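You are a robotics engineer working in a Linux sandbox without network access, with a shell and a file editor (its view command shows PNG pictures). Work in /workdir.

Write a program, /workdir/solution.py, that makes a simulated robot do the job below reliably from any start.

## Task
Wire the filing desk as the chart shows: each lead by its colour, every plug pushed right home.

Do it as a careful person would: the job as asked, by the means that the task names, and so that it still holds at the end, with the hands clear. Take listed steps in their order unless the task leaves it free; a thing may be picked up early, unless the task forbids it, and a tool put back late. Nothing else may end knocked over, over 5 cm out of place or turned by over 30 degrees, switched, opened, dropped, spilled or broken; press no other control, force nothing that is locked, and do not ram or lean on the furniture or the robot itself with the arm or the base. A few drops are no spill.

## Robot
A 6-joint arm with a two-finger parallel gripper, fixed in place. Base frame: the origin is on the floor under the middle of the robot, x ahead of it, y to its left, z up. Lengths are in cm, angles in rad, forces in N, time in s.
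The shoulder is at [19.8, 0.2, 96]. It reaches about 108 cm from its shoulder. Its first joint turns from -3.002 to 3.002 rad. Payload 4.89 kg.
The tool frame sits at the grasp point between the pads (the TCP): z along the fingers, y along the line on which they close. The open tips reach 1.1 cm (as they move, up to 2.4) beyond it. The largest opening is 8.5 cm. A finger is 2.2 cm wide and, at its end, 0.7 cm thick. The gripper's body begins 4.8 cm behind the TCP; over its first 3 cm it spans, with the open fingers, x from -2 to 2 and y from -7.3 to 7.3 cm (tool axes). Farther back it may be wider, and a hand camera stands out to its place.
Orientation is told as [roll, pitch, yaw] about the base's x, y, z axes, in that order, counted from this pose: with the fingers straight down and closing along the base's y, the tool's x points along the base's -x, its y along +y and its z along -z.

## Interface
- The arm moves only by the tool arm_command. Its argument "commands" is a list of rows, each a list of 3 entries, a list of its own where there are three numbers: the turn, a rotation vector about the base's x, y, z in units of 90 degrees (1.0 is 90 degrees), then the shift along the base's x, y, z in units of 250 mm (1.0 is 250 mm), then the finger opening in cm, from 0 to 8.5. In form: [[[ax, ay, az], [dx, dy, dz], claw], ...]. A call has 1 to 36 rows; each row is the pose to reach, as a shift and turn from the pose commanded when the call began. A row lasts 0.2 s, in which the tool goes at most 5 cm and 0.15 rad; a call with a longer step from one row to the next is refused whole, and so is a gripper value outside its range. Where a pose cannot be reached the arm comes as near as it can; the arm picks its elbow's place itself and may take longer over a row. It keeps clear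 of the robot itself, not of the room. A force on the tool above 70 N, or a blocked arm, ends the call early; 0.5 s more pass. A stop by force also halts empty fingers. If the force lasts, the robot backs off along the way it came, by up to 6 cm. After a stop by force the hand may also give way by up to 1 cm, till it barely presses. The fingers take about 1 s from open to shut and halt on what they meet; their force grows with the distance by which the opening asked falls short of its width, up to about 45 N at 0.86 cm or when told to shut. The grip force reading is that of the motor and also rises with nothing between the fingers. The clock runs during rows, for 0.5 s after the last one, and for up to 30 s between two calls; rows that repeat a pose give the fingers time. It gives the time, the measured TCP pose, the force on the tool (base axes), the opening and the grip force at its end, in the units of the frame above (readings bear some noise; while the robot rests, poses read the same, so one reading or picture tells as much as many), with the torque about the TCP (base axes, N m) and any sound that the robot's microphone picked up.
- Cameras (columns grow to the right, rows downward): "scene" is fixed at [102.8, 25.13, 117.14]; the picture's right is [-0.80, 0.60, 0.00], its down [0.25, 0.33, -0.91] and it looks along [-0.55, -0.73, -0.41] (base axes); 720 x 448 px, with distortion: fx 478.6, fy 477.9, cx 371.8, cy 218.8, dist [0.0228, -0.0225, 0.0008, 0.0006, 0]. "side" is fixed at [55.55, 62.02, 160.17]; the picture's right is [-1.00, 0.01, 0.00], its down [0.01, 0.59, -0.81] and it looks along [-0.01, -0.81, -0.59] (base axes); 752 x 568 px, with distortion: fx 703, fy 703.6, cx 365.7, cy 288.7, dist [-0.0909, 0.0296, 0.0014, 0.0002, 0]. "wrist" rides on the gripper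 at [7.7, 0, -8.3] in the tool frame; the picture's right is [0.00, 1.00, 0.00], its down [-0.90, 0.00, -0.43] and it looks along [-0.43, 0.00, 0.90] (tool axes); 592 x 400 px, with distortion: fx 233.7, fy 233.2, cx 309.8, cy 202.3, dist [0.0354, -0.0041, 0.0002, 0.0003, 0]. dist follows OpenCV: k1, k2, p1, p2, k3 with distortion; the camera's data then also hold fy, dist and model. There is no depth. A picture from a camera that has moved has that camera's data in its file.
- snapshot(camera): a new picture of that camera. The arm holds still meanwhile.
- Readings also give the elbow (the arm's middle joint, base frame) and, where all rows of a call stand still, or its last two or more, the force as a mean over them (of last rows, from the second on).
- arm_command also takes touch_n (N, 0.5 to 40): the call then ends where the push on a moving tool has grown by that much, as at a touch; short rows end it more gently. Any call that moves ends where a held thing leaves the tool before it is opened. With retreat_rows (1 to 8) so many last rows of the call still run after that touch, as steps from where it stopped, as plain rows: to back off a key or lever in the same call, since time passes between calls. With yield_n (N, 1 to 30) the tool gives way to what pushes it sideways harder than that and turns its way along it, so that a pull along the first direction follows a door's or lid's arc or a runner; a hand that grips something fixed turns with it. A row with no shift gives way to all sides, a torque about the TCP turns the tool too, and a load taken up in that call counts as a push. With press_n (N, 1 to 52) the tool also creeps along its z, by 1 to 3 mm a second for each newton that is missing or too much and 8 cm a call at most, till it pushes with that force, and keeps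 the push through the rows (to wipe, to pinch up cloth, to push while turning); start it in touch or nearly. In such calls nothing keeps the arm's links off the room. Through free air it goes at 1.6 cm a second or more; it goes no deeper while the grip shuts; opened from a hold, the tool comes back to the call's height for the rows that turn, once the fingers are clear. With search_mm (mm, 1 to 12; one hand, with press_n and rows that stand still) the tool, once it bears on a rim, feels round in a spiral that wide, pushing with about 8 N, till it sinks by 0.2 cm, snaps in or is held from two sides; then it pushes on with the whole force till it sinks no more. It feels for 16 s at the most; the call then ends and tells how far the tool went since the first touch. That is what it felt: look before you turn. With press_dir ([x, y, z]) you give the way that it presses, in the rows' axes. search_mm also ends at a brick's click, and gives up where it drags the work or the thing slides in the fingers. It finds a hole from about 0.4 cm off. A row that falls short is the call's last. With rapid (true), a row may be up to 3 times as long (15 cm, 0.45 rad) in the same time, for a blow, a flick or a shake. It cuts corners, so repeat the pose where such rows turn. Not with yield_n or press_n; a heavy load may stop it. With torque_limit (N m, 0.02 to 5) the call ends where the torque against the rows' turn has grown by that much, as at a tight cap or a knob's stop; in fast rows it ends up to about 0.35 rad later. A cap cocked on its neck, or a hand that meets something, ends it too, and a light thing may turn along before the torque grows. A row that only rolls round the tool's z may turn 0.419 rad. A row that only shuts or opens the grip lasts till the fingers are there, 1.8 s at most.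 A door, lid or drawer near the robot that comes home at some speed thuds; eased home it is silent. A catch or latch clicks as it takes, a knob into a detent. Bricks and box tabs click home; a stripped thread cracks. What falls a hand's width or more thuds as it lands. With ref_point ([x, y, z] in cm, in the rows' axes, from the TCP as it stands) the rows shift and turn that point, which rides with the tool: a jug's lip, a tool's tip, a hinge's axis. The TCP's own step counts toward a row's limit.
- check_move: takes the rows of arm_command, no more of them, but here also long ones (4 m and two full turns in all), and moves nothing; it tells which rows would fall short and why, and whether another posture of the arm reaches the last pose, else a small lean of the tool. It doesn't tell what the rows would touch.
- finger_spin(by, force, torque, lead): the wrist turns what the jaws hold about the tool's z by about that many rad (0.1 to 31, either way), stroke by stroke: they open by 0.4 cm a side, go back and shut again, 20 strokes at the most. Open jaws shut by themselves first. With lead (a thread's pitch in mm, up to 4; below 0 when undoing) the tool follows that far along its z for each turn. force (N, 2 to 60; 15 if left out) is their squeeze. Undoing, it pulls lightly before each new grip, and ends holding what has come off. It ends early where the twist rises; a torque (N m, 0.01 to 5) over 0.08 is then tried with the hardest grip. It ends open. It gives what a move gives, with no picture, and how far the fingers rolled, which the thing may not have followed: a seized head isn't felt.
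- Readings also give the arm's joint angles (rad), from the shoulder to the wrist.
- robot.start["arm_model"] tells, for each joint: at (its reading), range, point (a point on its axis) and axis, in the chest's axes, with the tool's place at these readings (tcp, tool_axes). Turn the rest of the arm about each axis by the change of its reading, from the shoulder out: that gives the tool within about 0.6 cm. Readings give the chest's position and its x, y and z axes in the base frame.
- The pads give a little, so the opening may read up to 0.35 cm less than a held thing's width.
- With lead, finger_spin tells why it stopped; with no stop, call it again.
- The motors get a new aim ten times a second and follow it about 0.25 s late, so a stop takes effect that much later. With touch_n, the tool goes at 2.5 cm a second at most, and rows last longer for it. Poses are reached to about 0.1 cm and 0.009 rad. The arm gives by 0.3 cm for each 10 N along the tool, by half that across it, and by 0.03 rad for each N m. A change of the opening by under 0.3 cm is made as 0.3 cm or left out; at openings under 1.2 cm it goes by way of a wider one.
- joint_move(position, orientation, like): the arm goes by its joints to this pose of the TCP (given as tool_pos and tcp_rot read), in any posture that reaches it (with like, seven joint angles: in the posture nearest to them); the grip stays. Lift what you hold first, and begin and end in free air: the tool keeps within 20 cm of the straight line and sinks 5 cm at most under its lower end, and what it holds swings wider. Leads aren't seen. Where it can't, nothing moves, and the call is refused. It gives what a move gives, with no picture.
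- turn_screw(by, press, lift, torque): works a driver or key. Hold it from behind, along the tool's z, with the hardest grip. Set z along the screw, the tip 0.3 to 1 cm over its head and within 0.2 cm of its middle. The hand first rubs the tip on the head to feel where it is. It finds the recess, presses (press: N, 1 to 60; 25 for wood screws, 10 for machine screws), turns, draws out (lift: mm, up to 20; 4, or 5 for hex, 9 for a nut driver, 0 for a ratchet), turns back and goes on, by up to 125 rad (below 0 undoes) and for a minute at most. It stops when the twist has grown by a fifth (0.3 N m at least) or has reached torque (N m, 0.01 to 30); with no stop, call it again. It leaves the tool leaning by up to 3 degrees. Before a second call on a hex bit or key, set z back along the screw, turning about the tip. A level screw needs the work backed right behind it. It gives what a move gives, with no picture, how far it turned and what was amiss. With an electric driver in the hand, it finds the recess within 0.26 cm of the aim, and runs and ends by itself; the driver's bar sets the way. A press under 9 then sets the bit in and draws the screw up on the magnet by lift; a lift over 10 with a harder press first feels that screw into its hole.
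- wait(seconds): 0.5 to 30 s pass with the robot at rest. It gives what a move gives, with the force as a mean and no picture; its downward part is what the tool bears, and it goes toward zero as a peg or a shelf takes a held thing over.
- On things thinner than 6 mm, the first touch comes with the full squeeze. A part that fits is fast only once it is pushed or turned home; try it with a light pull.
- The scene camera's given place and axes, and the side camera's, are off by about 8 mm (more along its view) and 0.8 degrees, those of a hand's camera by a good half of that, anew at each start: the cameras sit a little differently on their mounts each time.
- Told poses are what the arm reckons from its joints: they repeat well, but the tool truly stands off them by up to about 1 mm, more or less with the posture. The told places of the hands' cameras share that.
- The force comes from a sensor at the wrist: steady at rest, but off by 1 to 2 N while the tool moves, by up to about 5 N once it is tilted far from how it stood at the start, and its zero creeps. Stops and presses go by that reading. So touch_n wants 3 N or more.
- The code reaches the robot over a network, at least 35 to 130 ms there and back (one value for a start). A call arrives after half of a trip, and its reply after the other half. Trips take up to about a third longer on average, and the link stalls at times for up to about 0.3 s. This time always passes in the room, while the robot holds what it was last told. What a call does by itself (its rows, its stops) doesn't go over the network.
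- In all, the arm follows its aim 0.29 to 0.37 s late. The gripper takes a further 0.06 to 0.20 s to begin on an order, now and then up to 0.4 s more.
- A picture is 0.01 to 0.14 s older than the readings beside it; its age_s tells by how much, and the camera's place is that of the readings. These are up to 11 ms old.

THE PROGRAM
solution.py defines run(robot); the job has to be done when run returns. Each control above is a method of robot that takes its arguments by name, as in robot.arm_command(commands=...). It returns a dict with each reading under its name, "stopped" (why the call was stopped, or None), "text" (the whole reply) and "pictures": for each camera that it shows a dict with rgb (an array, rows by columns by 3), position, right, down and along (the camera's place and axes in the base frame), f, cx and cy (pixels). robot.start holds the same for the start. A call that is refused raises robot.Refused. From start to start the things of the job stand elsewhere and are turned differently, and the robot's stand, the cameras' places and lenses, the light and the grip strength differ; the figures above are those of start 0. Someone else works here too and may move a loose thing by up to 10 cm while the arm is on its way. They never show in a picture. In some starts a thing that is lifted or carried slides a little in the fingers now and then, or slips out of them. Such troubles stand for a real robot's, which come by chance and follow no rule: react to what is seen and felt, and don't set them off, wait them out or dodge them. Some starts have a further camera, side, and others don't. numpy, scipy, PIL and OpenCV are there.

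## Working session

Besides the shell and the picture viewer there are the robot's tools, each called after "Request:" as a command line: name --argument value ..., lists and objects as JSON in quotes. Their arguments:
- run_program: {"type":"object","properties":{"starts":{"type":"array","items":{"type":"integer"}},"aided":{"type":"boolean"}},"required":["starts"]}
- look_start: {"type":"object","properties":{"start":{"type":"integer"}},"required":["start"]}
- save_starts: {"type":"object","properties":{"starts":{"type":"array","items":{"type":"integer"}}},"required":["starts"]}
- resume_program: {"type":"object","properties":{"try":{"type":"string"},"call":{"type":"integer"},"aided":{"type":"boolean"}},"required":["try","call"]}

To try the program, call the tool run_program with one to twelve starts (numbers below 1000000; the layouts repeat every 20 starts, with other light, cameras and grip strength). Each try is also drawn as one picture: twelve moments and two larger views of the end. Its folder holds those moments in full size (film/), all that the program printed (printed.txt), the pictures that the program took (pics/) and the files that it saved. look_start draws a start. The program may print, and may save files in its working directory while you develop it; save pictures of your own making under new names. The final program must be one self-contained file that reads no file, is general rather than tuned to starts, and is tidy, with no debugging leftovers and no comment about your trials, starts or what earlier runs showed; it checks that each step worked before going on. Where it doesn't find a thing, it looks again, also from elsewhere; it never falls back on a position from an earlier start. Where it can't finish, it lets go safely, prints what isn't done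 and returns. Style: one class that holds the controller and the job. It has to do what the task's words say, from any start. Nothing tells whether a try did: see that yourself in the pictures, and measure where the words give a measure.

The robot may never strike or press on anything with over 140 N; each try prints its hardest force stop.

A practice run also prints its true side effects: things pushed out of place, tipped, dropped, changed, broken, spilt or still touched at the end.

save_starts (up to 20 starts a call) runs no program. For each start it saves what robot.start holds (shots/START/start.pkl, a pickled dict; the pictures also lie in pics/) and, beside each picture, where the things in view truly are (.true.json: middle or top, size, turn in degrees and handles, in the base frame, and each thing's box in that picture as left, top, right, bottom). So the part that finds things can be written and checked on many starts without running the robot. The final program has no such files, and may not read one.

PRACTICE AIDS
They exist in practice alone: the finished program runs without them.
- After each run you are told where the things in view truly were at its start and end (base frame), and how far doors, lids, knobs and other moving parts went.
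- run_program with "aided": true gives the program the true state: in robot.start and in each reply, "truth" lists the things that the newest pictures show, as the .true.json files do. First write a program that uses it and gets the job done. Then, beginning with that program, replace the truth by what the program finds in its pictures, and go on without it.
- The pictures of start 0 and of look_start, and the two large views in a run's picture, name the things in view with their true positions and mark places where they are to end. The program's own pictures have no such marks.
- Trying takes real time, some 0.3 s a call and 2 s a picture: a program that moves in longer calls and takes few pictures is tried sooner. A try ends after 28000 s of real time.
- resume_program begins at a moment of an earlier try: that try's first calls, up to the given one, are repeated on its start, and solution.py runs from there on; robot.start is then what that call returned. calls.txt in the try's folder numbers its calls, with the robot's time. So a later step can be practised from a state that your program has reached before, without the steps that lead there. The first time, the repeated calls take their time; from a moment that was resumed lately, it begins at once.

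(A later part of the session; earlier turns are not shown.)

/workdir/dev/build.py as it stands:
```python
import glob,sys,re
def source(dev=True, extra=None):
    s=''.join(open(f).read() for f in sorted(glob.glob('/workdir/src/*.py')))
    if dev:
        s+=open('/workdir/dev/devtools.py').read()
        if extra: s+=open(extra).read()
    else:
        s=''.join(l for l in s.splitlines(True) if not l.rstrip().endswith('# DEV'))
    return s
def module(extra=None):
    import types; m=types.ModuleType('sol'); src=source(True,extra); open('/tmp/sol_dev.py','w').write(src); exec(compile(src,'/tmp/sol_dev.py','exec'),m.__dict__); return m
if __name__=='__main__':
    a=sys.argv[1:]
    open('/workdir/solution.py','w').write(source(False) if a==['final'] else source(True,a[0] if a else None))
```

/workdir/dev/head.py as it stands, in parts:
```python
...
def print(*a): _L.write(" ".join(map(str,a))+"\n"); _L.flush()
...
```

Request:
run_program --starts '[213,233,253,273,228,248]'

```text
start 213: the program ran to its end; ended at 962 s after 636 calls; force stops 0; side effects: none; picture: runs/025_start213/film.png
truly, at the start (base frame, cm): green lead middle [8.0, 67.7, 72.8]; green plug middle [10.8, 77.1, 73.0], turned -36.0 degrees; green plug middle [16.0, 73.2, 73.0], turned -36.0 degrees; purple lead middle [2.3, 78.5, 72.8]; purple plug middle [4.2, 87.5, 73.0], turned -28.0 degrees; purple plug middle [8.6, 85.2, 73.0], turned -28.0 degrees; white lead middle [20.3, 59.9, 72.8]; white plug middle [24.4, 68.4, 73.0], turned -43.0 degrees; white plug middle [28.4, 64.6, 73.0], turned -43.0 degrees; yellow lead middle [44.3, 35.1, 72.7]; yellow plug middle [45.8, 49.3, 73.1], turned -45.0 degrees; yellow plug middle [58.5, 36.6, 73.1], turned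 -45.0 degrees; red lead middle [28.7, 40.7, 73.0]; red plug middle [33.0, 49.0, 73.1], turned -44.0 degrees; red plug middle [36.7, 45.2, 73.1], turned -43.0 degrees; black lead middle [32.8, 46.3, 72.8]
truly, at the end (base frame, cm): green lead middle [14.4, 71.8, 74.9]; green plug middle [12.1, 84.4, 76.3], turned -44.0 degrees; green plug middle [26.9, 69.6, 76.3], turned -45.0 degrees; purple lead middle [14.8, 69.5, 74.7]; purple plug middle [18.1, 78.4, 76.3], turned -45.0 degrees; purple plug middle [23.5, 73.0, 76.3], turned -45.0 degrees; white lead middle [30.6, 54.8, 74.7]; white plug middle [30.3, 66.2, 76.3], turned -44.0 degrees; white plug middle [42.0, 54.5, 76.3], turned -45.0 degrees; yellow lead middle [43.3, 42.4, 74.8]; yellow plug middle [37.2, 59.6, 76.3], turned -45.0 degrees; yellow plug middle [60.7, 36.1, 76.3], turned -45.0 degrees; red lead middle [45.5, 39.8, 74.3]; red plug middle [45.7, 50.8, 76.2], turned -44.0 degrees; red plug middle [56.2, 40.4, 76.3], turned -45.0 degrees; black lead middle [36.5, 49.1, 74.4]

start 233: the program ran to its end; ended at 929 s after 650 calls; force stops 0; side effects: none; picture: runs/025_start233/film.png
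truly, at the start (base frame, cm): green lead middle [8.0, 67.7, 72.8]; green plug middle [10.8, 77.1, 73.0], turned -36.0 degrees; green plug middle [16.0, 73.2, 73.0], turned -36.0 degrees; purple lead middle [2.3, 78.5, 72.8]; purple plug middle [4.2, 87.5, 73.0], turned -28.0 degrees; purple plug middle [8.6, 85.2, 73.0], turned -28.0 degrees; white lead middle [20.3, 60.0, 72.8]; white plug middle [24.4, 68.4, 73.0], turned -43.0 degrees; white plug middle [28.4, 64.7, 73.0], turned -43.0 degrees; yellow lead middle [44.3, 35.1, 72.7]; yellow plug middle [45.7, 49.3, 73.1], turned -45.0 degrees; yellow plug middle [58.5, 36.6, 73.1], turned -45.0 degrees; red lead middle [28.6, 40.7, 73.0]; red plug middle [33.0, 49.0, 73.1], turned -44.0 degrees; red plug middle [36.7, 45.2, 73.1], turned -43.0 degrees; black lead middle [32.8, 46.3, 72.8]
truly, at the end (base frame, cm): green lead middle [14.3, 71.8, 74.9]; green plug middle [12.1, 84.4, 76.3], turned -45.0 degrees; green plug middle [26.9, 69.6, 76.3], turned -45.0 degrees; purple lead middle [14.8, 69.5, 74.7]; purple plug middle [18.1, 78.4, 76.3], turned -45.0 degrees; purple plug middle [23.5, 73.0, 76.3], turned -45.0 degrees; white lead middle [30.6, 54.8, 74.7]; white plug middle [30.3, 66.2, 76.3], turned -45.0 degrees; white plug middle [42.0, 54.5, 76.3], turned -45.0 degrees; yellow lead middle [43.3, 42.4, 74.8]; yellow plug middle [37.2, 59.6, 76.3], turned -44.0 degrees; yellow plug middle [60.7, 36.1, 76.3], turned -45.0 degrees; red lead middle [45.5, 39.8, 74.3]; red plug middle [45.7, 50.8, 76.2], turned -45.0 degrees; red plug middle [56.2, 40.4, 76.3], turned -45.0 degrees; black lead middle [36.5, 49.1, 74.4]

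start 253: the program ran to its end; ended at 880 s after 624 calls; force stops 0; side effects: none; picture: runs/025_start253/film.png
truly, at the start (base frame, cm): green lead middle [8.0, 67.7, 72.8]; green plug middle [10.8, 77.1, 73.0], turned -36.0 degrees; green plug middle [16.0, 73.2, 73.0], turned -36.0 degrees; purple lead middle [2.3, 78.5, 72.8]; purple plug middle [4.2, 87.5, 73.0], turned -28.0 degrees; purple plug middle [8.6, 85.2, 73.0], turned -28.0 degrees; white lead middle [20.3, 60.0, 72.8]; white plug middle [24.4, 68.4, 73.0], turned -43.0 degrees; white plug middle [28.4, 64.7, 73.0], turned -43.0 degrees; yellow lead middle [44.3, 35.1, 72.7]; yellow plug middle [45.7, 49.3, 73.1], turned -45.0 degrees; yellow plug middle [58.5, 36.6, 73.1], turned -45.0 degrees; red lead middle [28.6, 40.7, 73.0]; red plug middle [33.0, 49.0, 73.1], turned -44.0 degrees; red plug middle [36.7, 45.2, 73.1], turned -43.0 degrees; black lead middle [32.8, 46.3, 72.8]
truly, at the end (base frame, cm): green lead middle [14.4, 71.8, 74.8]; green plug middle [12.1, 84.4, 76.3], turned -45.0 degrees; green plug middle [26.9, 69.6, 76.3], turned -45.0 degrees; purple lead middle [14.8, 69.5, 74.7]; purple plug middle [18.1, 78.4, 76.3], turned -45.0 degrees; purple plug middle [23.5, 73.0, 76.3], turned -45.0 degrees; white lead middle [30.6, 54.8, 74.7]; white plug middle [30.3, 66.2, 76.3], turned -45.0 degrees; white plug middle [42.0, 54.5, 76.3], turned -45.0 degrees; yellow lead middle [43.3, 42.4, 74.8]; yellow plug middle [37.2, 59.6, 76.3], turned -44.0 degrees; yellow plug middle [60.7, 36.1, 76.3], turned -45.0 degrees; red lead middle [45.5, 39.8, 74.3]; red plug middle [45.7, 50.8, 76.2], turned -44.0 degrees; red plug middle [56.2, 40.4, 76.3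], turned -45.0 degrees; black lead middle [36.5, 49.1, 74.5]

start 273: the program ran to its end; ended at 909 s after 613 calls; force stops 0; side effects: none; picture: runs/025_start273/film.png
truly, at the start (base frame, cm): green lead middle [8.0, 67.7, 72.8]; green plug middle [10.8, 77.1, 73.0], turned -36.0 degrees; green plug middle [16.0, 73.2, 73.0], turned -36.0 degrees; purple lead middle [2.3, 78.5, 72.8]; purple plug middle [4.2, 87.5, 73.0], turned -28.0 degrees; purple plug middle [8.6, 85.2, 73.0], turned -28.0 degrees; white lead middle [20.3, 60.0, 72.8]; white plug middle [24.4, 68.4, 73.0], turned -43.0 degrees; white plug middle [28.4, 64.7, 73.0], turned -43.0 degrees; yellow lead middle [44.3, 35.1, 72.7]; yellow plug middle [45.7, 49.3, 73.1], turned -45.0 degrees; yellow plug middle [58.5, 36.6, 73.1], turned -45.0 degrees; red lead middle [28.6, 40.7, 73.0]; red plug middle [33.0, 49.0, 73.1], turned -44.0 degrees; red plug middle [36.7, 45.2, 73.1], turned -43.0 degrees; black lead middle [32.8, 46.3, 72.8]
truly, at the end (base frame, cm): green lead middle [14.3, 71.8, 74.9]; green plug middle [12.1, 84.4, 76.3], turned -45.0 degrees; green plug middle [26.9, 69.6, 76.3], turned -45.0 degrees; purple lead middle [14.8, 69.5, 74.7]; purple plug middle [18.1, 78.4, 76.3], turned -45.0 degrees; purple plug middle [23.5, 73.0, 76.3], turned -45.0 degrees; white lead middle [30.6, 54.8, 74.7]; white plug middle [30.3, 66.2, 76.3], turned -45.0 degrees; white plug middle [42.0, 54.5, 76.3], turned -45.0 degrees; yellow lead middle [43.2, 42.3, 74.9]; yellow plug middle [37.2, 59.6, 76.3], turned -44.0 degrees; yellow plug middle [60.7, 36.1, 76.3], turned -45.0 degrees; red lead middle [45.5, 39.8, 74.3]; red plug middle [45.7, 50.8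, 76.2], turned -44.0 degrees; red plug middle [56.2, 40.4, 76.3], turned -46.0 degrees; black lead middle [36.5, 49.1, 74.5]

start 228: the program ran to its end; ended at 953 s after 641 calls; force stops 0; side effects: none; picture: runs/025_start228/film.png
truly, at the start (base frame, cm): green lead middle [17.2, 54.9, 72.7]; green plug middle [22.3, 63.2, 73.0], turned -51.0 degrees; green plug middle [26.4, 58.1, 73.0], turned -51.0 degrees; purple lead middle [14.8, 66.5, 72.8]; purple plug middle [18.7, 74.8, 73.0], turned -41.0 degrees; purple plug middle [22.5, 71.5, 73.0], turned -41.0 degrees; white lead middle [36.7, 48.7, 72.8]; white plug middle [39.9, 57.5, 73.0], turned -38.0 degrees; white plug middle [44.3, 54.1, 73.0], turned -38.0 degrees; yellow lead middle [55.4, 16.4, 72.6]; yellow plug middle [50.0, 29.5, 73.1], turned -17.0 degrees; yellow plug middle [67.3, 24.3, 73.1], turned -17.0 degrees; red lead middle [43.0, 36.3, 72.9]; red plug middle [49.7, 42.8, 73.1], turned -60.0 degrees; red plug middle [52.0, 38.3, 73.1], turned -62.0 degrees; black lead middle [38.0, 39.9, 73.0]
truly, at the end (base frame, cm): green lead middle [28.3, 64.8, 75.2]; green plug middle [26.2, 77.3, 76.3], turned -45.0 degrees; green plug middle [41.0, 62.6, 76.3], turned -45.0 degrees; purple lead middle [29.0, 62.5, 74.5]; purple plug middle [32.2, 71.3, 76.3], turned -45.0 degrees; purple plug middle [37.6, 66.0, 76.3], turned -45.0 degrees; white lead middle [44.8, 47.8, 74.5]; white plug middle [44.4, 59.2, 76.3], turned -45.0 degrees; white plug middle [56.2, 47.4, 76.3], turned -45.0 degrees; yellow lead middle [57.5, 35.2, 74.8]; yellow plug middle [51.4, 52.5, 76.3], turned -44.0 degrees; yellow plug middle [74.8, 29.0, 76.3], turned -45.0 degrees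; red lead middle [59.5, 32.9, 74.4]; red plug middle [59.9, 43.8, 76.3], turned -45.0 degrees; red plug middle [70.3, 33.3, 76.3], turned -45.0 degrees; black lead middle [50.6, 42.0, 74.9]

start 248: the program ran to its end; ended at 1201 s after 874 calls; force stops 0; side effects: none; picture: runs/025_start248/film.png
truly, at the start (base frame, cm): green lead middle [17.2, 54.9, 72.7]; green plug middle [22.3, 63.2, 73.0], turned -51.0 degrees; green plug middle [26.4, 58.1, 73.0], turned -51.0 degrees; purple lead middle [14.8, 66.5, 72.8]; purple plug middle [18.7, 74.8, 73.0], turned -41.0 degrees; purple plug middle [22.5, 71.5, 73.0], turned -41.0 degrees; white lead middle [36.7, 48.7, 72.8]; white plug middle [39.9, 57.5, 73.0], turned -38.0 degrees; white plug middle [44.3, 54.1, 73.0], turned -38.0 degrees; yellow lead middle [55.4, 16.4, 72.6]; yellow plug middle [50.0, 29.5, 73.1], turned -17.0 degrees; yellow plug middle [67.3, 24.3, 73.1], turned -17.0 degrees; red lead middle [43.0, 36.3, 72.9]; red plug middle [49.7, 42.8, 73.1], turned -60.0 degrees; red plug middle [52.0, 38.3, 73.1], turned -62.0 degrees; black lead middle [38.0, 39.9, 73.0]
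truly, at the end (base frame, cm): green lead middle [28.3, 64.8, 75.3]; green plug middle [26.3, 77.3, 76.3], turned -44.0 degrees; green plug middle [41.0, 62.5, 76.3], turned -45.0 degrees; purple lead middle [29.0, 62.5, 74.6]; purple plug middle [32.2, 71.3, 76.3], turned -45.0 degrees; purple plug middle [37.6, 66.0, 76.3], turned -45.0 degrees; white lead middle [44.8, 47.8, 74.5]; white plug middle [44.4, 59.1, 76.3], turned -45.0 degrees; white plug middle [56.2, 47.4, 76.3], turned -45.0 degrees; yellow lead middle [57.4, 35.3, 74.9]; yellow plug middle [51.4, 52.5, 76.3], turned -45.0 degrees; yellow plug middle [74.8, 29.0, 76.3], turned -45.0 degrees; red lead middle [59.5, 32.9, 74.4]; red plug middle [59.9, 43.7, 76.3], turned -45.0 degrees; red plug middle [70.3, 33.3, 76.3], turned -46.0 degrees; black lead middle [50.5, 42.1, 74.7]
```

```bash
cd /workdir && cat runs/025_*/printed.txt; for s in 213 233 253 273 228; do python3 dev/lg.py 025_start$s | grep -E "==|pinched|WARN|lay|!" | cut -c1-160; done; python3 dev/lg.py 025_start248 | grep -v " review " | cut -c1-170
```

```text
== 025_start213
 490.8 c335 pinched 0.67 0.4 [-2.23 -5.79 0.16] 0.3
 627.0 c421 pinched 0.25 0.57 [48.59 -13.13 0.16] 0.03
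 718.6 c482 pinched 0.25 0.95 [50.3 -13.53 0.16] 1.54
 744.8 c496 pinched 0.31 0.43 [54.37 -15.54 0.16] -0.52
== 025_start233
 482.1 c351 pinched 0.63 0.4 [-2.17 -5.79 0.16] 0.3
 611.4 c435 pinched 0.23 0.58 [48.6 -13.18 0.16] 0.02
 698.4 c495 pinched 0.23 0.93 [50.86 -13.79 0.16] 1.51
 723.7 c509 pinched 0.32 0.43 [54.4 -15.57 0.16] -0.52
== 025_start253
 442.3 c325 pinched 0.26 0.41 [-2.03 -6.27 0.16] 0.3
 570.5 c411 pinched 0.26 0.57 [48.61 -13.18 0.16] 0.04
 655.7 c471 pinched 0.23 0.94 [50.81 -13.75 0.16] 1.51
 680.5 c485 pinched 0.33 0.43 [54.41 -15.69 0.16] -0.58
== 025_start273
 447.9 c314 pinched 0.71 0.4 [-2.19 -5.75 0.16] 0.3
 583.6 c400 pinched 0.24 0.58 [48.7 -13.16 0.16] 0.01
 674.9 c461 pinched 0.24 0.95 [50.72 -13.66 0.16] 1.49
 701.5 c475 pinched 0.24 0.44 [53.74 -15.36 0.16] -0.59
== 025_start228
 107.1 c82 lay down red 46.0 -8.0 2.6
 392.8 c274 pinched 0.64 0.49 [13.38 -17.45 0.16] -0.11
 633.3 c434 pinched 0.24 0.73 [53.15 -15.67 0.16] -0.09
 670.3 c453 lay down black 30.5 -5.5 2.6
 736.8 c496 pinched 0.28 0.44 [50.5 -14.19 0.16] -1.1
== 025_start248
  ok: red
 85.0 c74 close red 0.66 [43.05 -9.05 0.6 0.75 -0. 0.01]
 93.0 c78 gripped red 1.2 move 0.42 [42.41 -8.14 0.38] 2.1
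 102.1 c82 lay down red 51.5 -8.0 2.6
 118.9 c92 close red 0.67 [49.21 -8.46 0.76 0.44 -0.13 0.02]
 131.0 c100 gripped red 1.2 plug in 0.01 [49.46 -9. 0.52] 2.4
 152.3 c115 push 0 0 [-0.04 0.13 0.08] [-0.6 -4.1 3.6] [-0.03 0.37 0.06] [0.4 -17. 5.2] 0.13 [0. -47.2 7.4] False
 169.1 c128 shove red slip printer POWER 0.0 [-2.6 -36.5 8.5] 0.8 True
 175.0 c131 PLUG red slip printer POWER True
  ok: purple purple white white
 384.6 c284 close green 0.48 [13.67 -14.76 0.56 -0.11 -0.01 -0.01]
 390.8 c287 pinched 0.68 0.49 [13.39 -17.44 0.16] -0.11
 401.9 c290 PLUG green filing computer SIGN False
  ok: green
 451.3 c328 close green 0.68 [17.08 -14.99 0.59 -1.36 0. 0.07]
 459.5 c332 gripped green 1.72 move 0.26 [17.57 -14.89 0.38] 2.9
 470.8 c336 lay down green 20.9 -8.0 2.6
 486.5 c346 close green 0.7 [20.65 -8.25 0.72 -0.56 -0.12 -0.04]
 499.6 c356 gripped green 1.68 plug in 0.0 [20.33 -8.76 0.52] 2.9
 517.5 c368 push 0 0 [-0.01 0.22 -0.03] [0.3 -4.5 1.4] [-0.04 0.88 0.01] [1.9 -17.5 4.2] 0.07 [2. -24.5 5.2] True
 523.1 c371 PLUG green filing computer SIGN True
  ok: black
 579.9 c414 close black 0.66 [53.53 -6.26 0.88 -0.62 -0.22 -0.05]
 591.1 c422 gripped black 1.2 plug in 0.0 [53.19 -6.73 0.69] 2.4
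 604.4 c430 push 0 0 [-0.05 0.16 0.18] [-0.9 -4.5 3.9] [-0.04 0.18 0.19] [0.1 -18.1 8.4] -0.62 [0.1 -18.1 8.4] False
 609.6 c435 push 0 -0.17 [0. -0.08 0.05] [-0.4 -7.1 2.2] [0.01 -0.07 0.05] [0.8 -16.9 3.7] -0.87 [0.8 -16.9 3.7] False
 617.2 c443 push 0 0.17 [-0.03 0.13 0.02] [-0.8 -6. 3.3] [-0.03 0.16 0.02] [-0.2 -17.9 6. ] -0.64 [-0.2 -17.9 6. ] False
 629.3 c455 push 0.17 0 [-0.05 -0.05 -0.01] [-0.9 -4.1 0.8] [-0.2 0.18 0.2 ] [-2.4 -16.7 7.8] -0.35 [-2.6 -51.2 14.1] False
 637.6 c463 push -0.17 0 [0.14 0.17 0.07] [2.5 -3.6 2.6] [0.11 0.25 0.07] [4.2 -18. 5.7] -0.55 [4.2 -18. 5.7] False
 644.6 c467 lay down black 53.9 -8.0 2.6
 660.6 c477 close black 0.67 [54.02 -8.42 0.92 -0.62 -0.25 -0.07]
 671.7 c485 gripped black 1.2 plug in 0.0 [53.68 -8.9 0.75] 2.4
 686.3 c494 push 0 0 [-0.03 0.19 0.2 ] [-0.9 -4.9 4.9] [-0.03 0.21 0.21] [0.5 -18.7 7.6] -0.59 [0.5 -18.7 7.6] False
 692.4 c500 push 0 -0.17 [0.04 -0.02 0.06] [2.7 -7.1 3.4] [0.05 -0.01 0.09] [2.8 -16.7 5.6] -0.81 [2.8 -16.7 5.6] False
 699.4 c507 push 0 0.17 [-0.03 0.16 0.04] [-1.1 -3.8 2.7] [-0.02 0.21 0.02] [-0.7 -18. 5.3] -0.59 [-0.7 -18. 5.3] False
 710.6 c518 push 0.17 0 [-0.03 -0.02 -0.05] [0.9 -4.2 1. ] [-0.21 0.24 0.2 ] [-2.6 -17. 8.3] -0.37 [-2.1 -50. 14.8] False
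 719.2 c526 push -0.17 0 [0.1 0.23 0.12] [2.4 -6.4 5.3] [0.09 0.23 0.15] [3. -17. 7.9] -0.57 [3. -17. 7.9] False
 726.2 c530 lay down black 54.9 -9.0 2.6
 742.6 c540 close black 0.66 [55.11 -9.55 0.88 -0.68 -0.21 -0.09]
 754.7 c548 gripped black 1.2 plug in 0.0 [54.74 -10.01 0.69] 2.4
 768.9 c556 push 0 0 [0.01 0.11 0.01] [0.4 -3.8 3.2] [0.02 0.11 0.04] [-0. -17.5 5.9] -0.69 [-0. -17.5 5.9] False
 774.8 c562 push 0 -0.17 [0.01 -0.01 0.01] [-0.4 -7.2 1.4] [0.01 -0.01 0.03] [0.3 -17. 4.4] -0.81 [0.3 -17. 4.4] False
 781.7 c569 push 0 0.17 [-0.03 0.19 0.08] [-1.7 -3.7 0.9] [-0.01 0.25 0.06] [-0.2 -17.2 2.8] -0.55 [-0.2 -17.2 2.8] False
 787.5 c575 push 0.17 0 [0.03 0. -0.03] [1.4 -3.5 1. ] [0.02 0. -0. ] [0.5 -17.5 4. ] -0.8 [0.5 -17.5 4. ] False
 795.9 c584 push -0.17 0 [0.05 0.13 0.07] [2.8 -5.7 1.5] [0.12 0.28 0.22] [3.6 -20.2 8.4] -0.52 [3.6 -20.2 8.4] False
 803.2 c588 lay down black 55.9 -7.0 2.6
 814.9 c592 PLUG black power unit A False
 821.7 c600 close black 0.67 [55.96 -7.52 0.9 -0.62 -0.25 -0.06]
 833.8 c607 gripped black 1.2 plug in 0.0 [55.62 -8. 0.73] 2.4
 847.1 c615 push 0 0 [0. 0.07 0.08] [2.1 -4. 1.9] [-0.01 0.12 0.13] [1.3 -16.9 6.4] -0.68 [1.3 -16.9 6.4] False
 853.1 c621 push 0 -0.17 [0.01 -0.03 0.03] [1.5 -3.9 0.3] [0.01 -0.03 0.04] [0.8 -17.3 4.2] -0.83 [0.8 -17.3 4.2] False
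 860.9 c629 push 0 0.17 [-0.03 0.18 0.09] [-0.6 -5.7 3.5] [-0.04 0.25 0.08] [0.1 -18.2 6.3] -0.55 [0.1 -18.2 6.3] False
 867.1 c635 push 0.17 0 [0.03 -0.01 -0.02] [1.6 -3.3 0.7] [0.03 -0.01 0.01] [0.8 -17.5 3.9] -0.81 [0.8 -17.5 3.9] False
 879.2 c647 push -0.17 0 [0.02 0.01 0. ] [1.3 -3.2 0.2] [0.13 0.27 0.26] [3.1 -17.5 7.5] -0.47 [2.1 -50.3 16.4] False
 886.9 c651 lay down black 55.9 -7.0 2.6
 902.8 c661 close black 0.67 [55.98 -7.52 0.88 -0.61 -0.21 -0.07]
 916.2 c671 gripped black 1.2 plug in 0.05 [55.13 -8.72 0.87] 2.4
 935.0 c685 push 0 0 [-0.04 0.11 0. ] [-0.9 -3.2 0.7] [-0.04 0.88 0.01] [0.3 -18.7 3. ] 0.09 [-0.2 -25.7 4.7] True
 940.8 c688 PLUG black power unit A True
  ok: yellow yellow orange orange
1155.3 c842 shove orange line modem POWER -0.03 [-4.4 -31.7 7. ] 0.8 True
1174.4 c856 shove white slip printer DATA -0.0 [-0.3 -32.2 7.9] 0.92 True
1192.0 c869 shove white filing computer PRINT 0.01 [1. -31.8 7.2] 0.84 True
end 1201.0
```

```bash
cd /workdir && grep -E "close black|pressed|gripped black" runs/025_start248/log.txt | awk '$1>520 && $1<920' | cut -c1-130; awk '$1>579 && $1<594' runs/025_start248/log.txt | cut -c1-170;  awk '$1>903 && $1<918' runs/025_start248/log.txt | cut -c1-170; python3 dev/cl.py 025_start248 414 477 661 2>&1 | cut -c1-150; cat dev/tab.py
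```

```text
 535.1 c383 close black 0.61 [ 33.81 -11.64   0.56   0.8    0.    -0.  ] [[np.float64(0.97)], [np.float64(0.99)], [np.float64(0.98
 545.7 c390 pressed [ 2.8   1.24 17.3 ] [ 2.74 14.2 ] 2.78 3.3
 546.9 c391 gripped black 1.2 plug in 0.29 [ 34.35 -11.95   0.38] 2.1
 579.9 c414 close black 0.66 [53.53 -6.26  0.88 -0.62 -0.22 -0.05] [[np.float64(0.97)], [np.float64(0.67)], [np.float64(0.98)]]
 590.0 c421 pressed [ 3.12  1.2  17.  ] [ 3.05 13.2 ] 3.04 1.8
 591.1 c422 gripped black 1.2 plug in 0.0 [53.19 -6.73  0.69] 2.4
 660.6 c477 close black 0.67 [54.02 -8.42  0.92 -0.62 -0.25 -0.07] [[np.float64(0.97)], [np.float64(0.65)], [np.float64(0.96)]]
 670.7 c484 pressed [ 3.09  1.2  17.1 ] [ 3.  12.5] 3.0 0.9
 671.7 c485 gripped black 1.2 plug in 0.0 [53.68 -8.9   0.75] 2.4
 742.6 c540 close black 0.66 [55.11 -9.55  0.88 -0.68 -0.21 -0.09] [[np.float64(0.99)], [np.float64(0.67)], [np.float64(0.95), np.
 753.5 c547 pressed [ 3.06  1.2  16.4 ] [ 3.01 13.5 ] 3.0 1.0
 754.7 c548 gripped black 1.2 plug in 0.0 [ 54.74 -10.01   0.69] 2.4
 821.7 c600 close black 0.67 [55.96 -7.52  0.9  -0.62 -0.25 -0.06] [[np.float64(0.99)], [np.float64(0.65)], [np.float64(0.97)]]
 832.1 c606 pressed [ 3.05  1.2  20.7 ] [ 3.03 12.4 ] 3.04 -0.1
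 833.8 c607 gripped black 1.2 plug in 0.0 [55.62 -8.    0.73] 2.4
 902.8 c661 close black 0.67 [55.98 -7.52  0.88 -0.61 -0.21 -0.07] [[np.float64(0.98)], [np.float64(0.64)], [np.float64(0.98)]]
 915.1 c670 pressed [ 3.31  1.2  19.8 ] [ 2.65 12.8 ] 2.66 1.3
 916.2 c671 gripped black 1.2 plug in 0.05 [55.13 -8.72  0.87] 2.4
 579.9 c413    mv 4 [53.54  1.5  13.5 ] err [-0.04 -0.05 -0.03] [ 0.    -0.     0.001] F [1.3 0.2 0. ] w 2.16 0.0   
 579.9 c414 close black 0.66 [53.53 -6.26  0.88 -0.62 -0.22 -0.05] [[np.float64(0.97)], [np.float64(0.67)], [np.float64(0.98)]]
 579.9 c414 grips {'plug in': np.float64(0.0), 'move': np.float64(0.22), 'pull': np.float64(0.85)} 18
 582.4 c415    mv 7 [53.02 -6.97  8.  ] err [ 0.02 -0.    0.04] [-0.002  0.002 -0.003] F [ 0.8  0.2 -0.3] w 2.48 0.1   
 585.1 c416    mv 10 [53.02 -6.97  3.08] err [ 0.02 -0.    0.02] [-0.002  0.002 -0.003] F [0.4 0.1 1. ] w 2.48 0.1   {'touch_n': 5}
 586.3 c417    mv 1 [53.03 -6.97  3.09] err [ 0.01 -0.01  0.03] [-0.001  0.001 -0.002] F [ 0.5 -0.1  1.1] w 1.2 17.0   
 587.4 c418    mv 2 [53.03 -6.98  2.76] err [ 0.   -0.01  0.35] [ 0.005 -0.001 -0.001] F [-0.1 -2.6 10. ] w 1.2 17.1   
 588.2 c419    mv 1 [53.03 -6.98  2.64] err [-0.   -0.    0.46] [ 0.006 -0.002 -0.001] F [-0.  -3.3 12. ] w 1.2 17.2   
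 589.0 c420    mv 1 [53.03 -6.98  2.52] err [-0.01  0.02  0.54] [ 0.005 -0.004 -0.001] F [-0.9 -3.7 13.2] w 1.2 17.0   
 590.0 c421    mv 1 [53.02 -6.96  3.05] err [ 0.    0.01 -0.01] [-0.001  0.    -0.001] F [ 0.6 -0.2  1.8] w 1.2 17.1   
 590.0 c421 pressed [ 3.12  1.2  17.  ] [ 3.05 13.2 ] 3.04 1.8
 591.1 c422    mv 1 [53.02 -6.95  3.05] err [ 0.    0.01 -0.  ] [-0.  0. -0.] F [ 0.7 -0.2  1.4] w 1.2 44.6   
 591.1 c422 gripped black 1.2 plug in 0.0 [53.19 -6.73  0.69] 2.4
 905.4 c662    mv 7 [54.96 -8.95  8.  ] err [-0.06  0.05 -0.04] [-0.003 -0.004 -0.003] F [ 0.9 -0.4  1.2] w 2.36 0.1   
 908.0 c663    mv 10 [54.96 -8.95  3.27] err [0.02 0.   0.03] [ 0.006 -0.002 -0.002] F [ 1.1 -0.7  0.4] w 2.36 0.1   {'touch_n': 5}
 909.5 c664    mv 1 [54.98 -8.95  3.28] err [ 0.02 -0.01  0.03] [ 0.003 -0.001 -0.001] F [ 0.9 -0.6  0.4] w 1.2 19.8   
 910.5 c665    mv 2 [54.98 -8.96  2.95] err [-0.01 -0.02  0.3 ] [ 0.006 -0.003 -0.001] F [-0.1 -2.8  8.1] w 1.2 19.5   
 911.4 c666    mv 1 [54.98 -8.96  2.75] err [-0.04 -0.09  0.33] [ 0.006 -0.003 -0.001] F [-0.5 -3.5  7.5] w 1.2 19.3   
 912.4 c667    mv 2 [54.98 -8.96  2.53] err [-0.05 -0.05  0.27] [ 0.006 -0.003 -0.001] F [ 0.1 -2.6  7.1] w 1.2 19.5   
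 913.4 c668    mv 2 [54.98 -8.96  2.29] err [-0.06 -0.07  0.36] [ 0.006 -0.003 -0.001] F [-2.4 -3.8  9.9] w 1.2 19.3   
 914.3 c669    mv 1 [54.98 -8.96  2.17] err [-0.05 -0.07  0.48] [ 0.004 -0.002 -0.001] F [-2.4 -4.1 12.8] w 1.2 19.2   
 915.1 c670    mv 1 [54.93 -9.02  2.65] err [0.   0.   0.01] [ 0.    -0.001 -0.001] F [ 0.9 -0.5  1.3] w 1.2 19.0   
 915.1 c670 pressed [ 3.31  1.2  19.8 ] [ 2.65 12.8 ] 2.66 1.3
 916.2 c671    mv 1 [54.93 -9.02  2.66] err [0.   0.   0.01] [ 0. -0. -0.] F [ 0.9 -0.6  0.9] w 1.2 44.9   
 916.2 c671 gripped black 1.2 plug in 0.05 [55.13 -8.72  0.87] 2.4
close black 0.66 [53.53 -6.26  0.88 -0.62 -0.22 -0.05] [[np.float64(0.97)], [np.float64(0.67)], [np.float64(0.98)]]
grips {'plug in': np.float64(0.0), 'move': np.float64(0.22), 'pull': np.float64(0.85)} 18
414 ('plug in', array([53.2, -6.7,  0.7])) 0.5
close black 0.67 [54.02 -8.42  0.92 -0.62 -0.25 -0.07] [[np.float64(0.97)], [np.float64(0.65)], [np.float64(0.96)]]
grips {'plug in': np.float64(0.0), 'move': np.float64(0.22), 'pull': np.float64(0.6)} 18
477 ('plug in', array([53.7, -8.9,  0.7])) 0.5
close black 0.67 [55.98 -7.52  0.88 -0.61 -0.21 -0.07] [[np.float64(0.98)], [np.float64(0.64)], [np.float64(0.98)]]
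grips {'plug in': np.float64(0.0), 'move': np.float64(0.22), 'pull': np.float64(0.9)} 18
661 ('plug in', array([55.6, -8. ,  0.7])) 0.4
import re,glob,numpy as np
H={'green':.55,'purple':.55,'white':.55,'yellow':.65,'red':.6,'black':.6,'orange':.6}
rows=[]
for f in sorted(glob.glob('runs/01[6-9]*/log.txt')+glob.glob('runs/0[2-9]*/log.txt')):
    cur=None
    for l in open(f):
        l=l.replace('np.float64','')
        m=re.search(r'c(\d+) close (\w+) (\S+) \[([^\]]*)\]',l)
        if m: cur=dict(run=f[5:17],call=m[1],c=m[2],p=np.array(m[4].split(),float),push=[],press=None); rows.append(cur)
        elif cur and ' pressed ' in l: cur['press']=re.sub(r' +',' ',l.split('pressed')[1].strip())
        elif cur and ' push ' in l: cur['push'].append(l.split()[-1][0])
        elif cur and ' shove ' in l: cur['push'].append('s')
        elif 'PLUG' in l: cur=None
n=0
for r in rows:
    if not r['push']: continue
    up=r['p'][2]-H[r['c']]; n+=1
    if up>0.22 or abs(r['p'][4])>0.09 or len(r['push'])>2: print(r['run'],r['call'],r['c'],round(up,2),r['p'][4:],''.join(r['push']),r['press'])
print(n)
```

View /workdir/view/a.jpg

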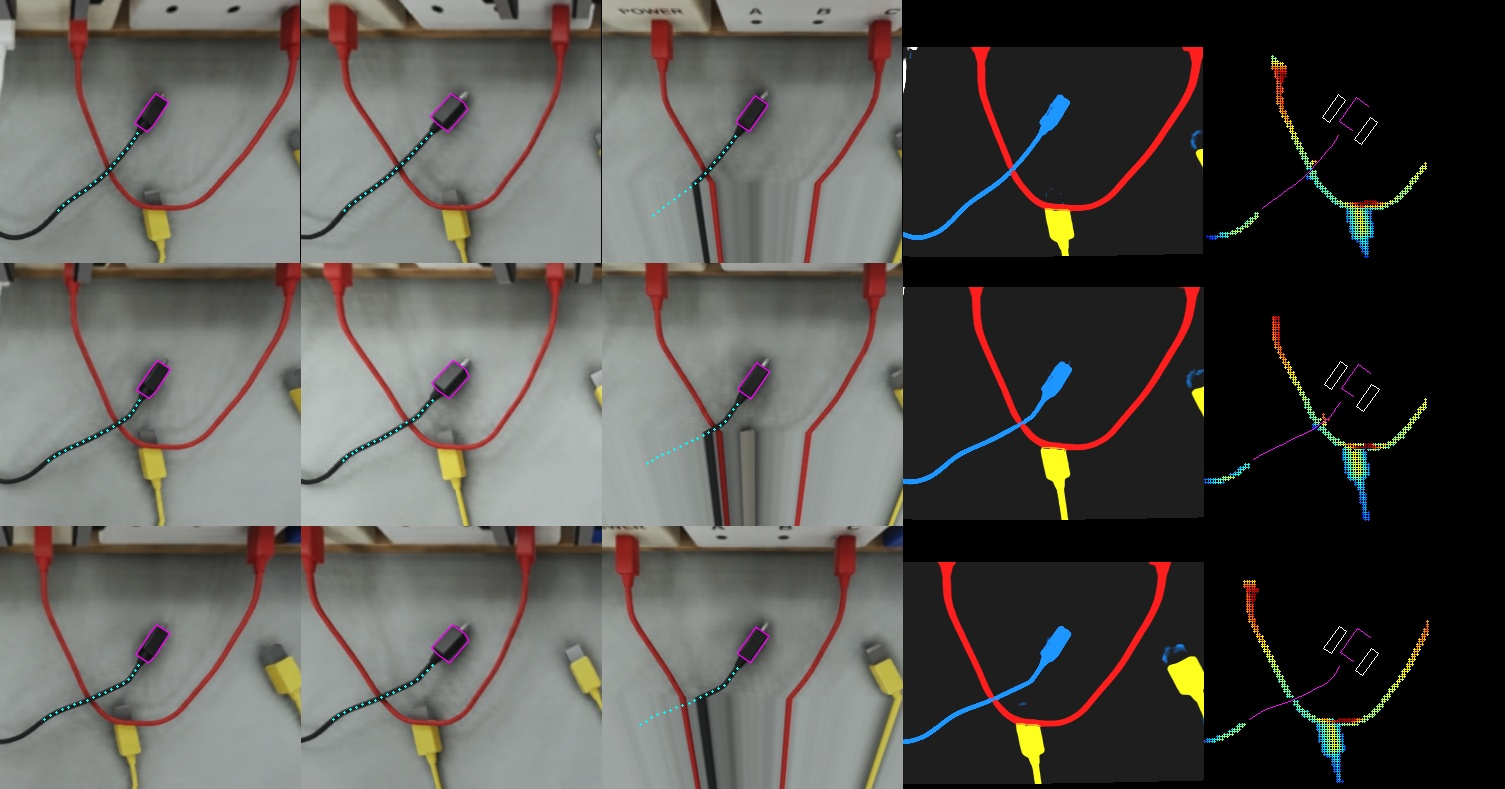

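```bash
cd /workdir && cat > dev/tab2.py <<'EOF'
import re,glob,numpy as np
H={'green':.55,'purple':.55,'white':.55,'yellow':.65,'red':.6,'black':.6,'orange':.6}
rows=[]
for f in sorted(glob.glob('runs/01[6-9]*/log.txt')+glob.glob('runs/0[2-9]*/log.txt')):
    cur=None
    for l in open(f):
        l=l.replace('np.float64','')
        m=re.search(r'c(\d+) close (\w+) (\S+) \[([^\]]*)\]',l)
        if m: cur=dict(run=f[5:17],call=m[1],c=m[2],p=np.array(m[4].split(),float),push=[],press=None,back=None); rows.append(cur)
        elif cur and ' pressed ' in l: cur['press']=np.array(re.findall(r'-?[\d.]+',l.split('pressed')[1]),float)
        elif cur and ' gripped ' in l:
            t=np.array(re.search(r'\[([^\]]*)\]',l)[1].split(),float); h=cur['p'][3]
            cur['back']=round(-(t[:2]-cur['p'][:2])@[-np.sin(h),np.cos(h)],1)
        elif cur and ' push ' in l: cur['push'].append(l.split()[-1][0])
        elif cur and ' shove ' in l: cur['push'].append('s')
        elif 'PLUG' in l: cur=None
rows=[r for r in rows if r['push'] and r['press'] is not None]
for r in sorted(rows,key=lambda r:r['p'][4]):
    if abs(r['p'][4])>0.07 or r['back']>0.7: print(r['run'],r['call'],r['c'],'up',round(r['p'][2]-H[r['c']],2),'pitch',r['p'][4],'back',r['back'],'sank',round(r['press'][0]-r['press'][3],2),'to',r['press'][3],'grip',r['press'][2],''.join(r['push']))
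print(len(rows))
EOF
python3 dev/tab2.py
```

```text
020_start151 1003 red up 0.49 pitch -0.27 back 0.6 sank 0.06 to 3.26 grip 20.4 FFFFs
019_start134 196 white up 0.48 pitch -0.26 back 0.6 sank 0.09 to 3.4 grip 19.3 FFFFF
021_start171 808 yellow up 0.41 pitch -0.26 back 0.6 sank 0.65 to 2.58 grip 17.8 T
025_start248 477 black up 0.32 pitch -0.25 back 0.6 sank 0.09 to 3.0 grip 17.1 FFFFF
025_start248 600 black up 0.3 pitch -0.25 back 0.6 sank 0.02 to 3.03 grip 20.7 FFFFF
019_start130 902 white up 0.43 pitch -0.24 back 0.6 sank 0.69 to 2.77 grip 16.3 T
019_start134 765 white up 0.39 pitch -0.24 back 0.6 sank 0.16 to 3.28 grip 18.7 Fs
025_start248 414 black up 0.28 pitch -0.22 back 0.6 sank 0.07 to 3.05 grip 17.0 FFFFF
025_start248 540 black up 0.28 pitch -0.21 back 0.6 sank 0.05 to 3.01 grip 16.4 FFFFF
025_start248 661 black up 0.28 pitch -0.21 back 1.5 sank 0.66 to 2.65 grip 19.8 T
021_start171 464 red up 0.22 pitch -0.19 back 0.6 sank 0.45 to 2.6 grip 16.9 T
020_start151 949 black up 0.18 pitch -0.17 back 0.6 sank 0.4 to 2.58 grip 17.0 T
021_start170 406 yellow up 0.26 pitch -0.17 back 0.9 sank 0.12 to 3.01 grip 20.0 FFFs
019_start130 535 red up 0.17 pitch -0.14 back 0.6 sank 0.4 to 2.71 grip 17.5 T
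020_start154 430 red up 0.16 pitch -0.14 back 0.6 sank 0.35 to 2.6 grip 16.7 T
020_start146 141 red up 0.15 pitch -0.13 back 0.6 sank 0.06 to 2.85 grip 19.5 FFFFF
025_start248 92 red up 0.16 pitch -0.13 back 0.6 sank 0.16 to 2.78 grip 20.4 Fs
020_start154 1051 green up 0.15 pitch -0.12 back 0.6 sank 0.29 to 2.58 grip 16.1 T
025_start248 346 green up 0.17 pitch -0.12 back 0.6 sank 0.32 to 2.64 grip 16.6 T
019_start141 773 red up 0.14 pitch -0.11 back 0.9 sank 0.31 to 2.84 grip 16.8 T
019_start144 494 green up 0.17 pitch -0.11 back 0.6 sank 0.28 to 2.81 grip 17.1 T
020_start151 729 white up 0.1 pitch -0.11 back 0.6 sank 0.23 to 2.63 grip 17.7 T
021_start174 178 white up 0.22 pitch -0.11 back 0.6 sank 0.08 to 2.9 grip 20.8 T
020_start151 86 orange up 0.13 pitch -0.1 back 0.6 sank 0.17 to 2.7 grip 20.4 T
018_start121 171 red up 0.13 pitch -0.08 back 0.6 sank 0.19 to 2.86 grip 17.0 T
017_start108 438 black up 0.1 pitch -0.07 back 0.9 sank 0.22 to 2.82 grip 18.9 T
025_start253 43 red up 0.08 pitch -0.02 back 1.5 sank 0.07 to 2.77 grip 19.2 T
017_start103 383 yellow up 0.0 pitch -0.0 back 0.9 sank 0.0 to 2.78 grip 20.2 T
017_start109 182 yellow up -0.04 pitch 0.0 back 1.5 sank 0.0 to 2.77 grip 20.2 T
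017_start110 244 black up -0.05 pitch 0.0 back 1.5 sank 0.0 to 2.72 grip 19.1 Fs
017_start110 843 white up -0.15 pitch -0.0 back 1.5 sank 0.31 to 2.53 grip 19.3 Fs
018_start113 130 black up -0.02 pitch 0.0 back 1.2 sank 0.01 to 2.77 grip 17.0 T
018_start113 434 yellow up -0.03 pitch 0.0 back 1.2 sank 0.0 to 2.81 grip 20.1 T
018_start114 73 green up -0.05 pitch -0.0 back 1.5 sank 0.02 to 2.74 grip 16.8 FFFFT
018_start119 374 yellow up -0.03 pitch 0.0 back 1.5 sank 0.01 to 2.78 grip 17.7 T
019_start133 526 yellow up -0.01 pitch 0.0 back 1.2 sank 0.0 to 2.79 grip 18.2 T
019_start141 114 green up 0.0 pitch -0.0 back 0.9 sank 0.0 to 2.77 grip 17.1 T
020_start154 306 black up -0.05 pitch 0.0 back 0.9 sank 0.01 to 2.77 grip 16.4 T
020_start154 337 black up -0.01 pitch 0.0 back 1.5 sank 0.01 to 2.79 grip 17.1 T
020_start161 278 orange up -0.01 pitch 0.0 back 1.2 sank 0.01 to 2.78 grip 20.6 Fs
020_start161 625 white up 0.0 pitch -0.0 back 1.5 sank 0.01 to 2.78 grip 16.4 T
021_start174 573 black up -0.04 pitch 0.0 back 1.5 sank 0.02 to 2.72 grip 16.8 T
021_start174 606 black up -0.02 pitch 0.0 back 1.2 sank 0.01 to 2.76 grip 16.6 T
021_start181 294 black up -0.04 pitch 0.0 back 1.5 sank 0.01 to 2.74 grip 18.9 T
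024_start213 43 red up 0.05 pitch 0.0 back 0.9 sank 0.04 to 2.77 grip 17.5 T
024_start213 108 black up -0.06 pitch 0.0 back 1.5 sank 0.01 to 2.78 grip 17.3 Fs
024_start213 428 yellow up -0.01 pitch 0.0 back 0.9 sank 0.0 to 2.77 grip 17.6 T
025_start213 43 red up 0.04 pitch 0.0 back 1.5 sank 0.06 to 2.74 grip 17.3 T
025_start233 43 red up 0.12 pitch -0.0 back 1.5 sank 0.1 to 2.77 grip 16.5 Fs
025_start233 127 black up -0.06 pitch -0.0 back 1.5 sank 0.01 to 2.75 grip 15.3 Fs
025_start233 448 yellow up -0.02 pitch 0.0 back 0.9 sank 0.0 to 2.76 grip 21.2 T
025_start248 698 yellow up -0.01 pitch 0.0 back 0.9 sank 0.0 to 2.76 grip 16.7 T
025_start253 110 black up -0.02 pitch -0.0 back 1.5 sank 0.01 to 2.76 grip 15.4 T
025_start253 424 yellow up 0.01 pitch 0.0 back 0.9 sank 0.0 to 2.72 grip 20.6 T
025_start273 413 yellow up -0.01 pitch 0.0 back 0.9 sank 0.01 to 2.78 grip 19.1 T
018_start113 648 yellow up 0.04 pitch 0.01 back 1.2 sank 0.11 to 2.81 grip 19.3 T
018_start116 92 red up 0.03 pitch 0.01 back 1.2 sank 0.1 to 2.68 grip 16.8 T
020_start147 295 white up 0.05 pitch 0.01 back 1.2 sank 0.01 to 2.76 grip 20.7 Fs
020_start151 787 purple up 0.04 pitch 0.01 back 1.5 sank 0.02 to 2.71 grip 17.3 Fs
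020_start154 925 yellow up 0.0 pitch 0.01 back 1.5 sank 0.04 to 2.72 grip 18.1 Fs
025_start273 43 red up 0.07 pitch 0.01 back 0.9 sank 0.03 to 2.8 grip 18.7 T
019_start141 184 white up 0.16 pitch 0.02 back 1.5 sank 0.01 to 3.0 grip 17.5 T
020_start147 453 red up 0.02 pitch 0.02 back 1.5 sank 0.01 to 2.75 grip 18.5 T
021_start171 701 purple up 0.09 pitch 0.02 back 1.5 sank 0.06 to 2.7 grip 17.4 T
025_start213 109 black up -0.05 pitch 0.02 back 1.5 sank 0.01 to 2.77 grip 17.6 Fs
025_start213 434 yellow up 0.0 pitch 0.02 back 0.9 sank 0.0 to 2.76 grip 17.6 T
025_start228 352 yellow up 0.01 pitch 0.03 back 1.5 sank 0.02 to 2.81 grip 16.9 T
020_start146 1422 orange up 0.14 pitch 0.04 back 0.9 sank 0.16 to 2.69 grip 18.4 T
020_start150 374 red up 0.03 pitch 0.04 back 0.9 sank 0.01 to 2.78 grip 16.4 T
020_start161 359 black up -0.02 pitch 0.04 back 1.5 sank 0.04 to 2.77 grip 16.3 Fs
025_start273 108 black up -0.02 pitch 0.04 back 1.5 sank 0.03 to 2.79 grip 17.7 T
025_start273 272 green up 0.06 pitch 0.05 back 1.5 sank 0.01 to 2.74 grip 18.3 T
016_start1/l 291 white up 0.19 pitch 0.08 back 0.6 sank 0.01 to 3.0 grip 18.4 T
017_start105 277 white up 0.27 pitch 0.08 back 0.6 sank 0.0 to 3.11 grip 16.3 T
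017_start109 268 white up 0.23 pitch 0.08 back 0.6 sank 0.01 to 3.1 grip 20.1 T
018_start115 287 white up 0.28 pitch 0.08 back 0.6 sank 0.0 to 3.11 grip 19.5 T
017_start106 190 white up 0.26 pitch 0.09 back 0.6 sank 0.01 to 3.08 grip 17.9 T
018_start116 199 white up 0.29 pitch 0.09 back 0.6 sank 0.01 to 3.09 grip 17.9 T
016_start4/l 196 white up 0.25 pitch 0.1 back 0.6 sank 0.01 to 3.12 grip 16.9 T
017_start107 210 white up 0.17 pitch 0.1 back 0.6 sank 0.0 to 2.95 grip 17.5 T
017_start108 235 white up 0.22 pitch 0.1 back 0.6 sank 0.0 to 3.0 grip 18.4 T
017_start111 207 white up 0.15 pitch 0.1 back 0.6 sank 0.0 to 2.98 grip 20.5 T
018_start113 234 white up 0.24 pitch 0.1 back 0.6 sank 0.0 to 3.06 grip 19.8 T
019_start134 734 white up 0.28 pitch 0.1 back 0.6 sank 0.0 to 3.1 grip 18.4 T
016_start2/l 291 white up 0.28 pitch 0.11 back 0.6 sank 0.02 to 3.06 grip 19.7 T
016_start0/l 208 white up 0.32 pitch 0.12 back 0.6 sank 0.0 to 3.19 grip 17.5 T
017_start106 222 white up 0.3 pitch 0.12 back 0.6 sank 0.0 to 3.1 grip 15.9 T
018_start119 207 white up 0.31 pitch 0.12 back 0.6 sank 0.01 to 3.07 grip 16.7 T
018_start120 213 white up 0.29 pitch 0.12 back 0.6 sank 0.01 to 3.14 grip 16.8 T
018_start118 212 white up 0.3 pitch 0.13 back 0.6 sank 0.0 to 3.15 grip 17.7 T
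018_start122 231 white up 0.25 pitch 0.13 back 0.6 sank 0.0 to 3.07 grip 17.9 T
017_start105 310 white up 0.32 pitch 0.14 back 0.6 sank 0.01 to 3.12 grip 16.8 T
019_start141 238 white up 0.32 pitch 0.14 back 0.6 sank 0.0 to 3.06 grip 17.8 T
018_start124 217 white up 0.36 pitch 0.15 back 0.6 sank 0.01 to 3.15 grip 16.8 T
017_start103 210 white up 0.43 pitch 0.16 back 0.6 sank 0.0 to 3.18 grip 19.5 T
667
```

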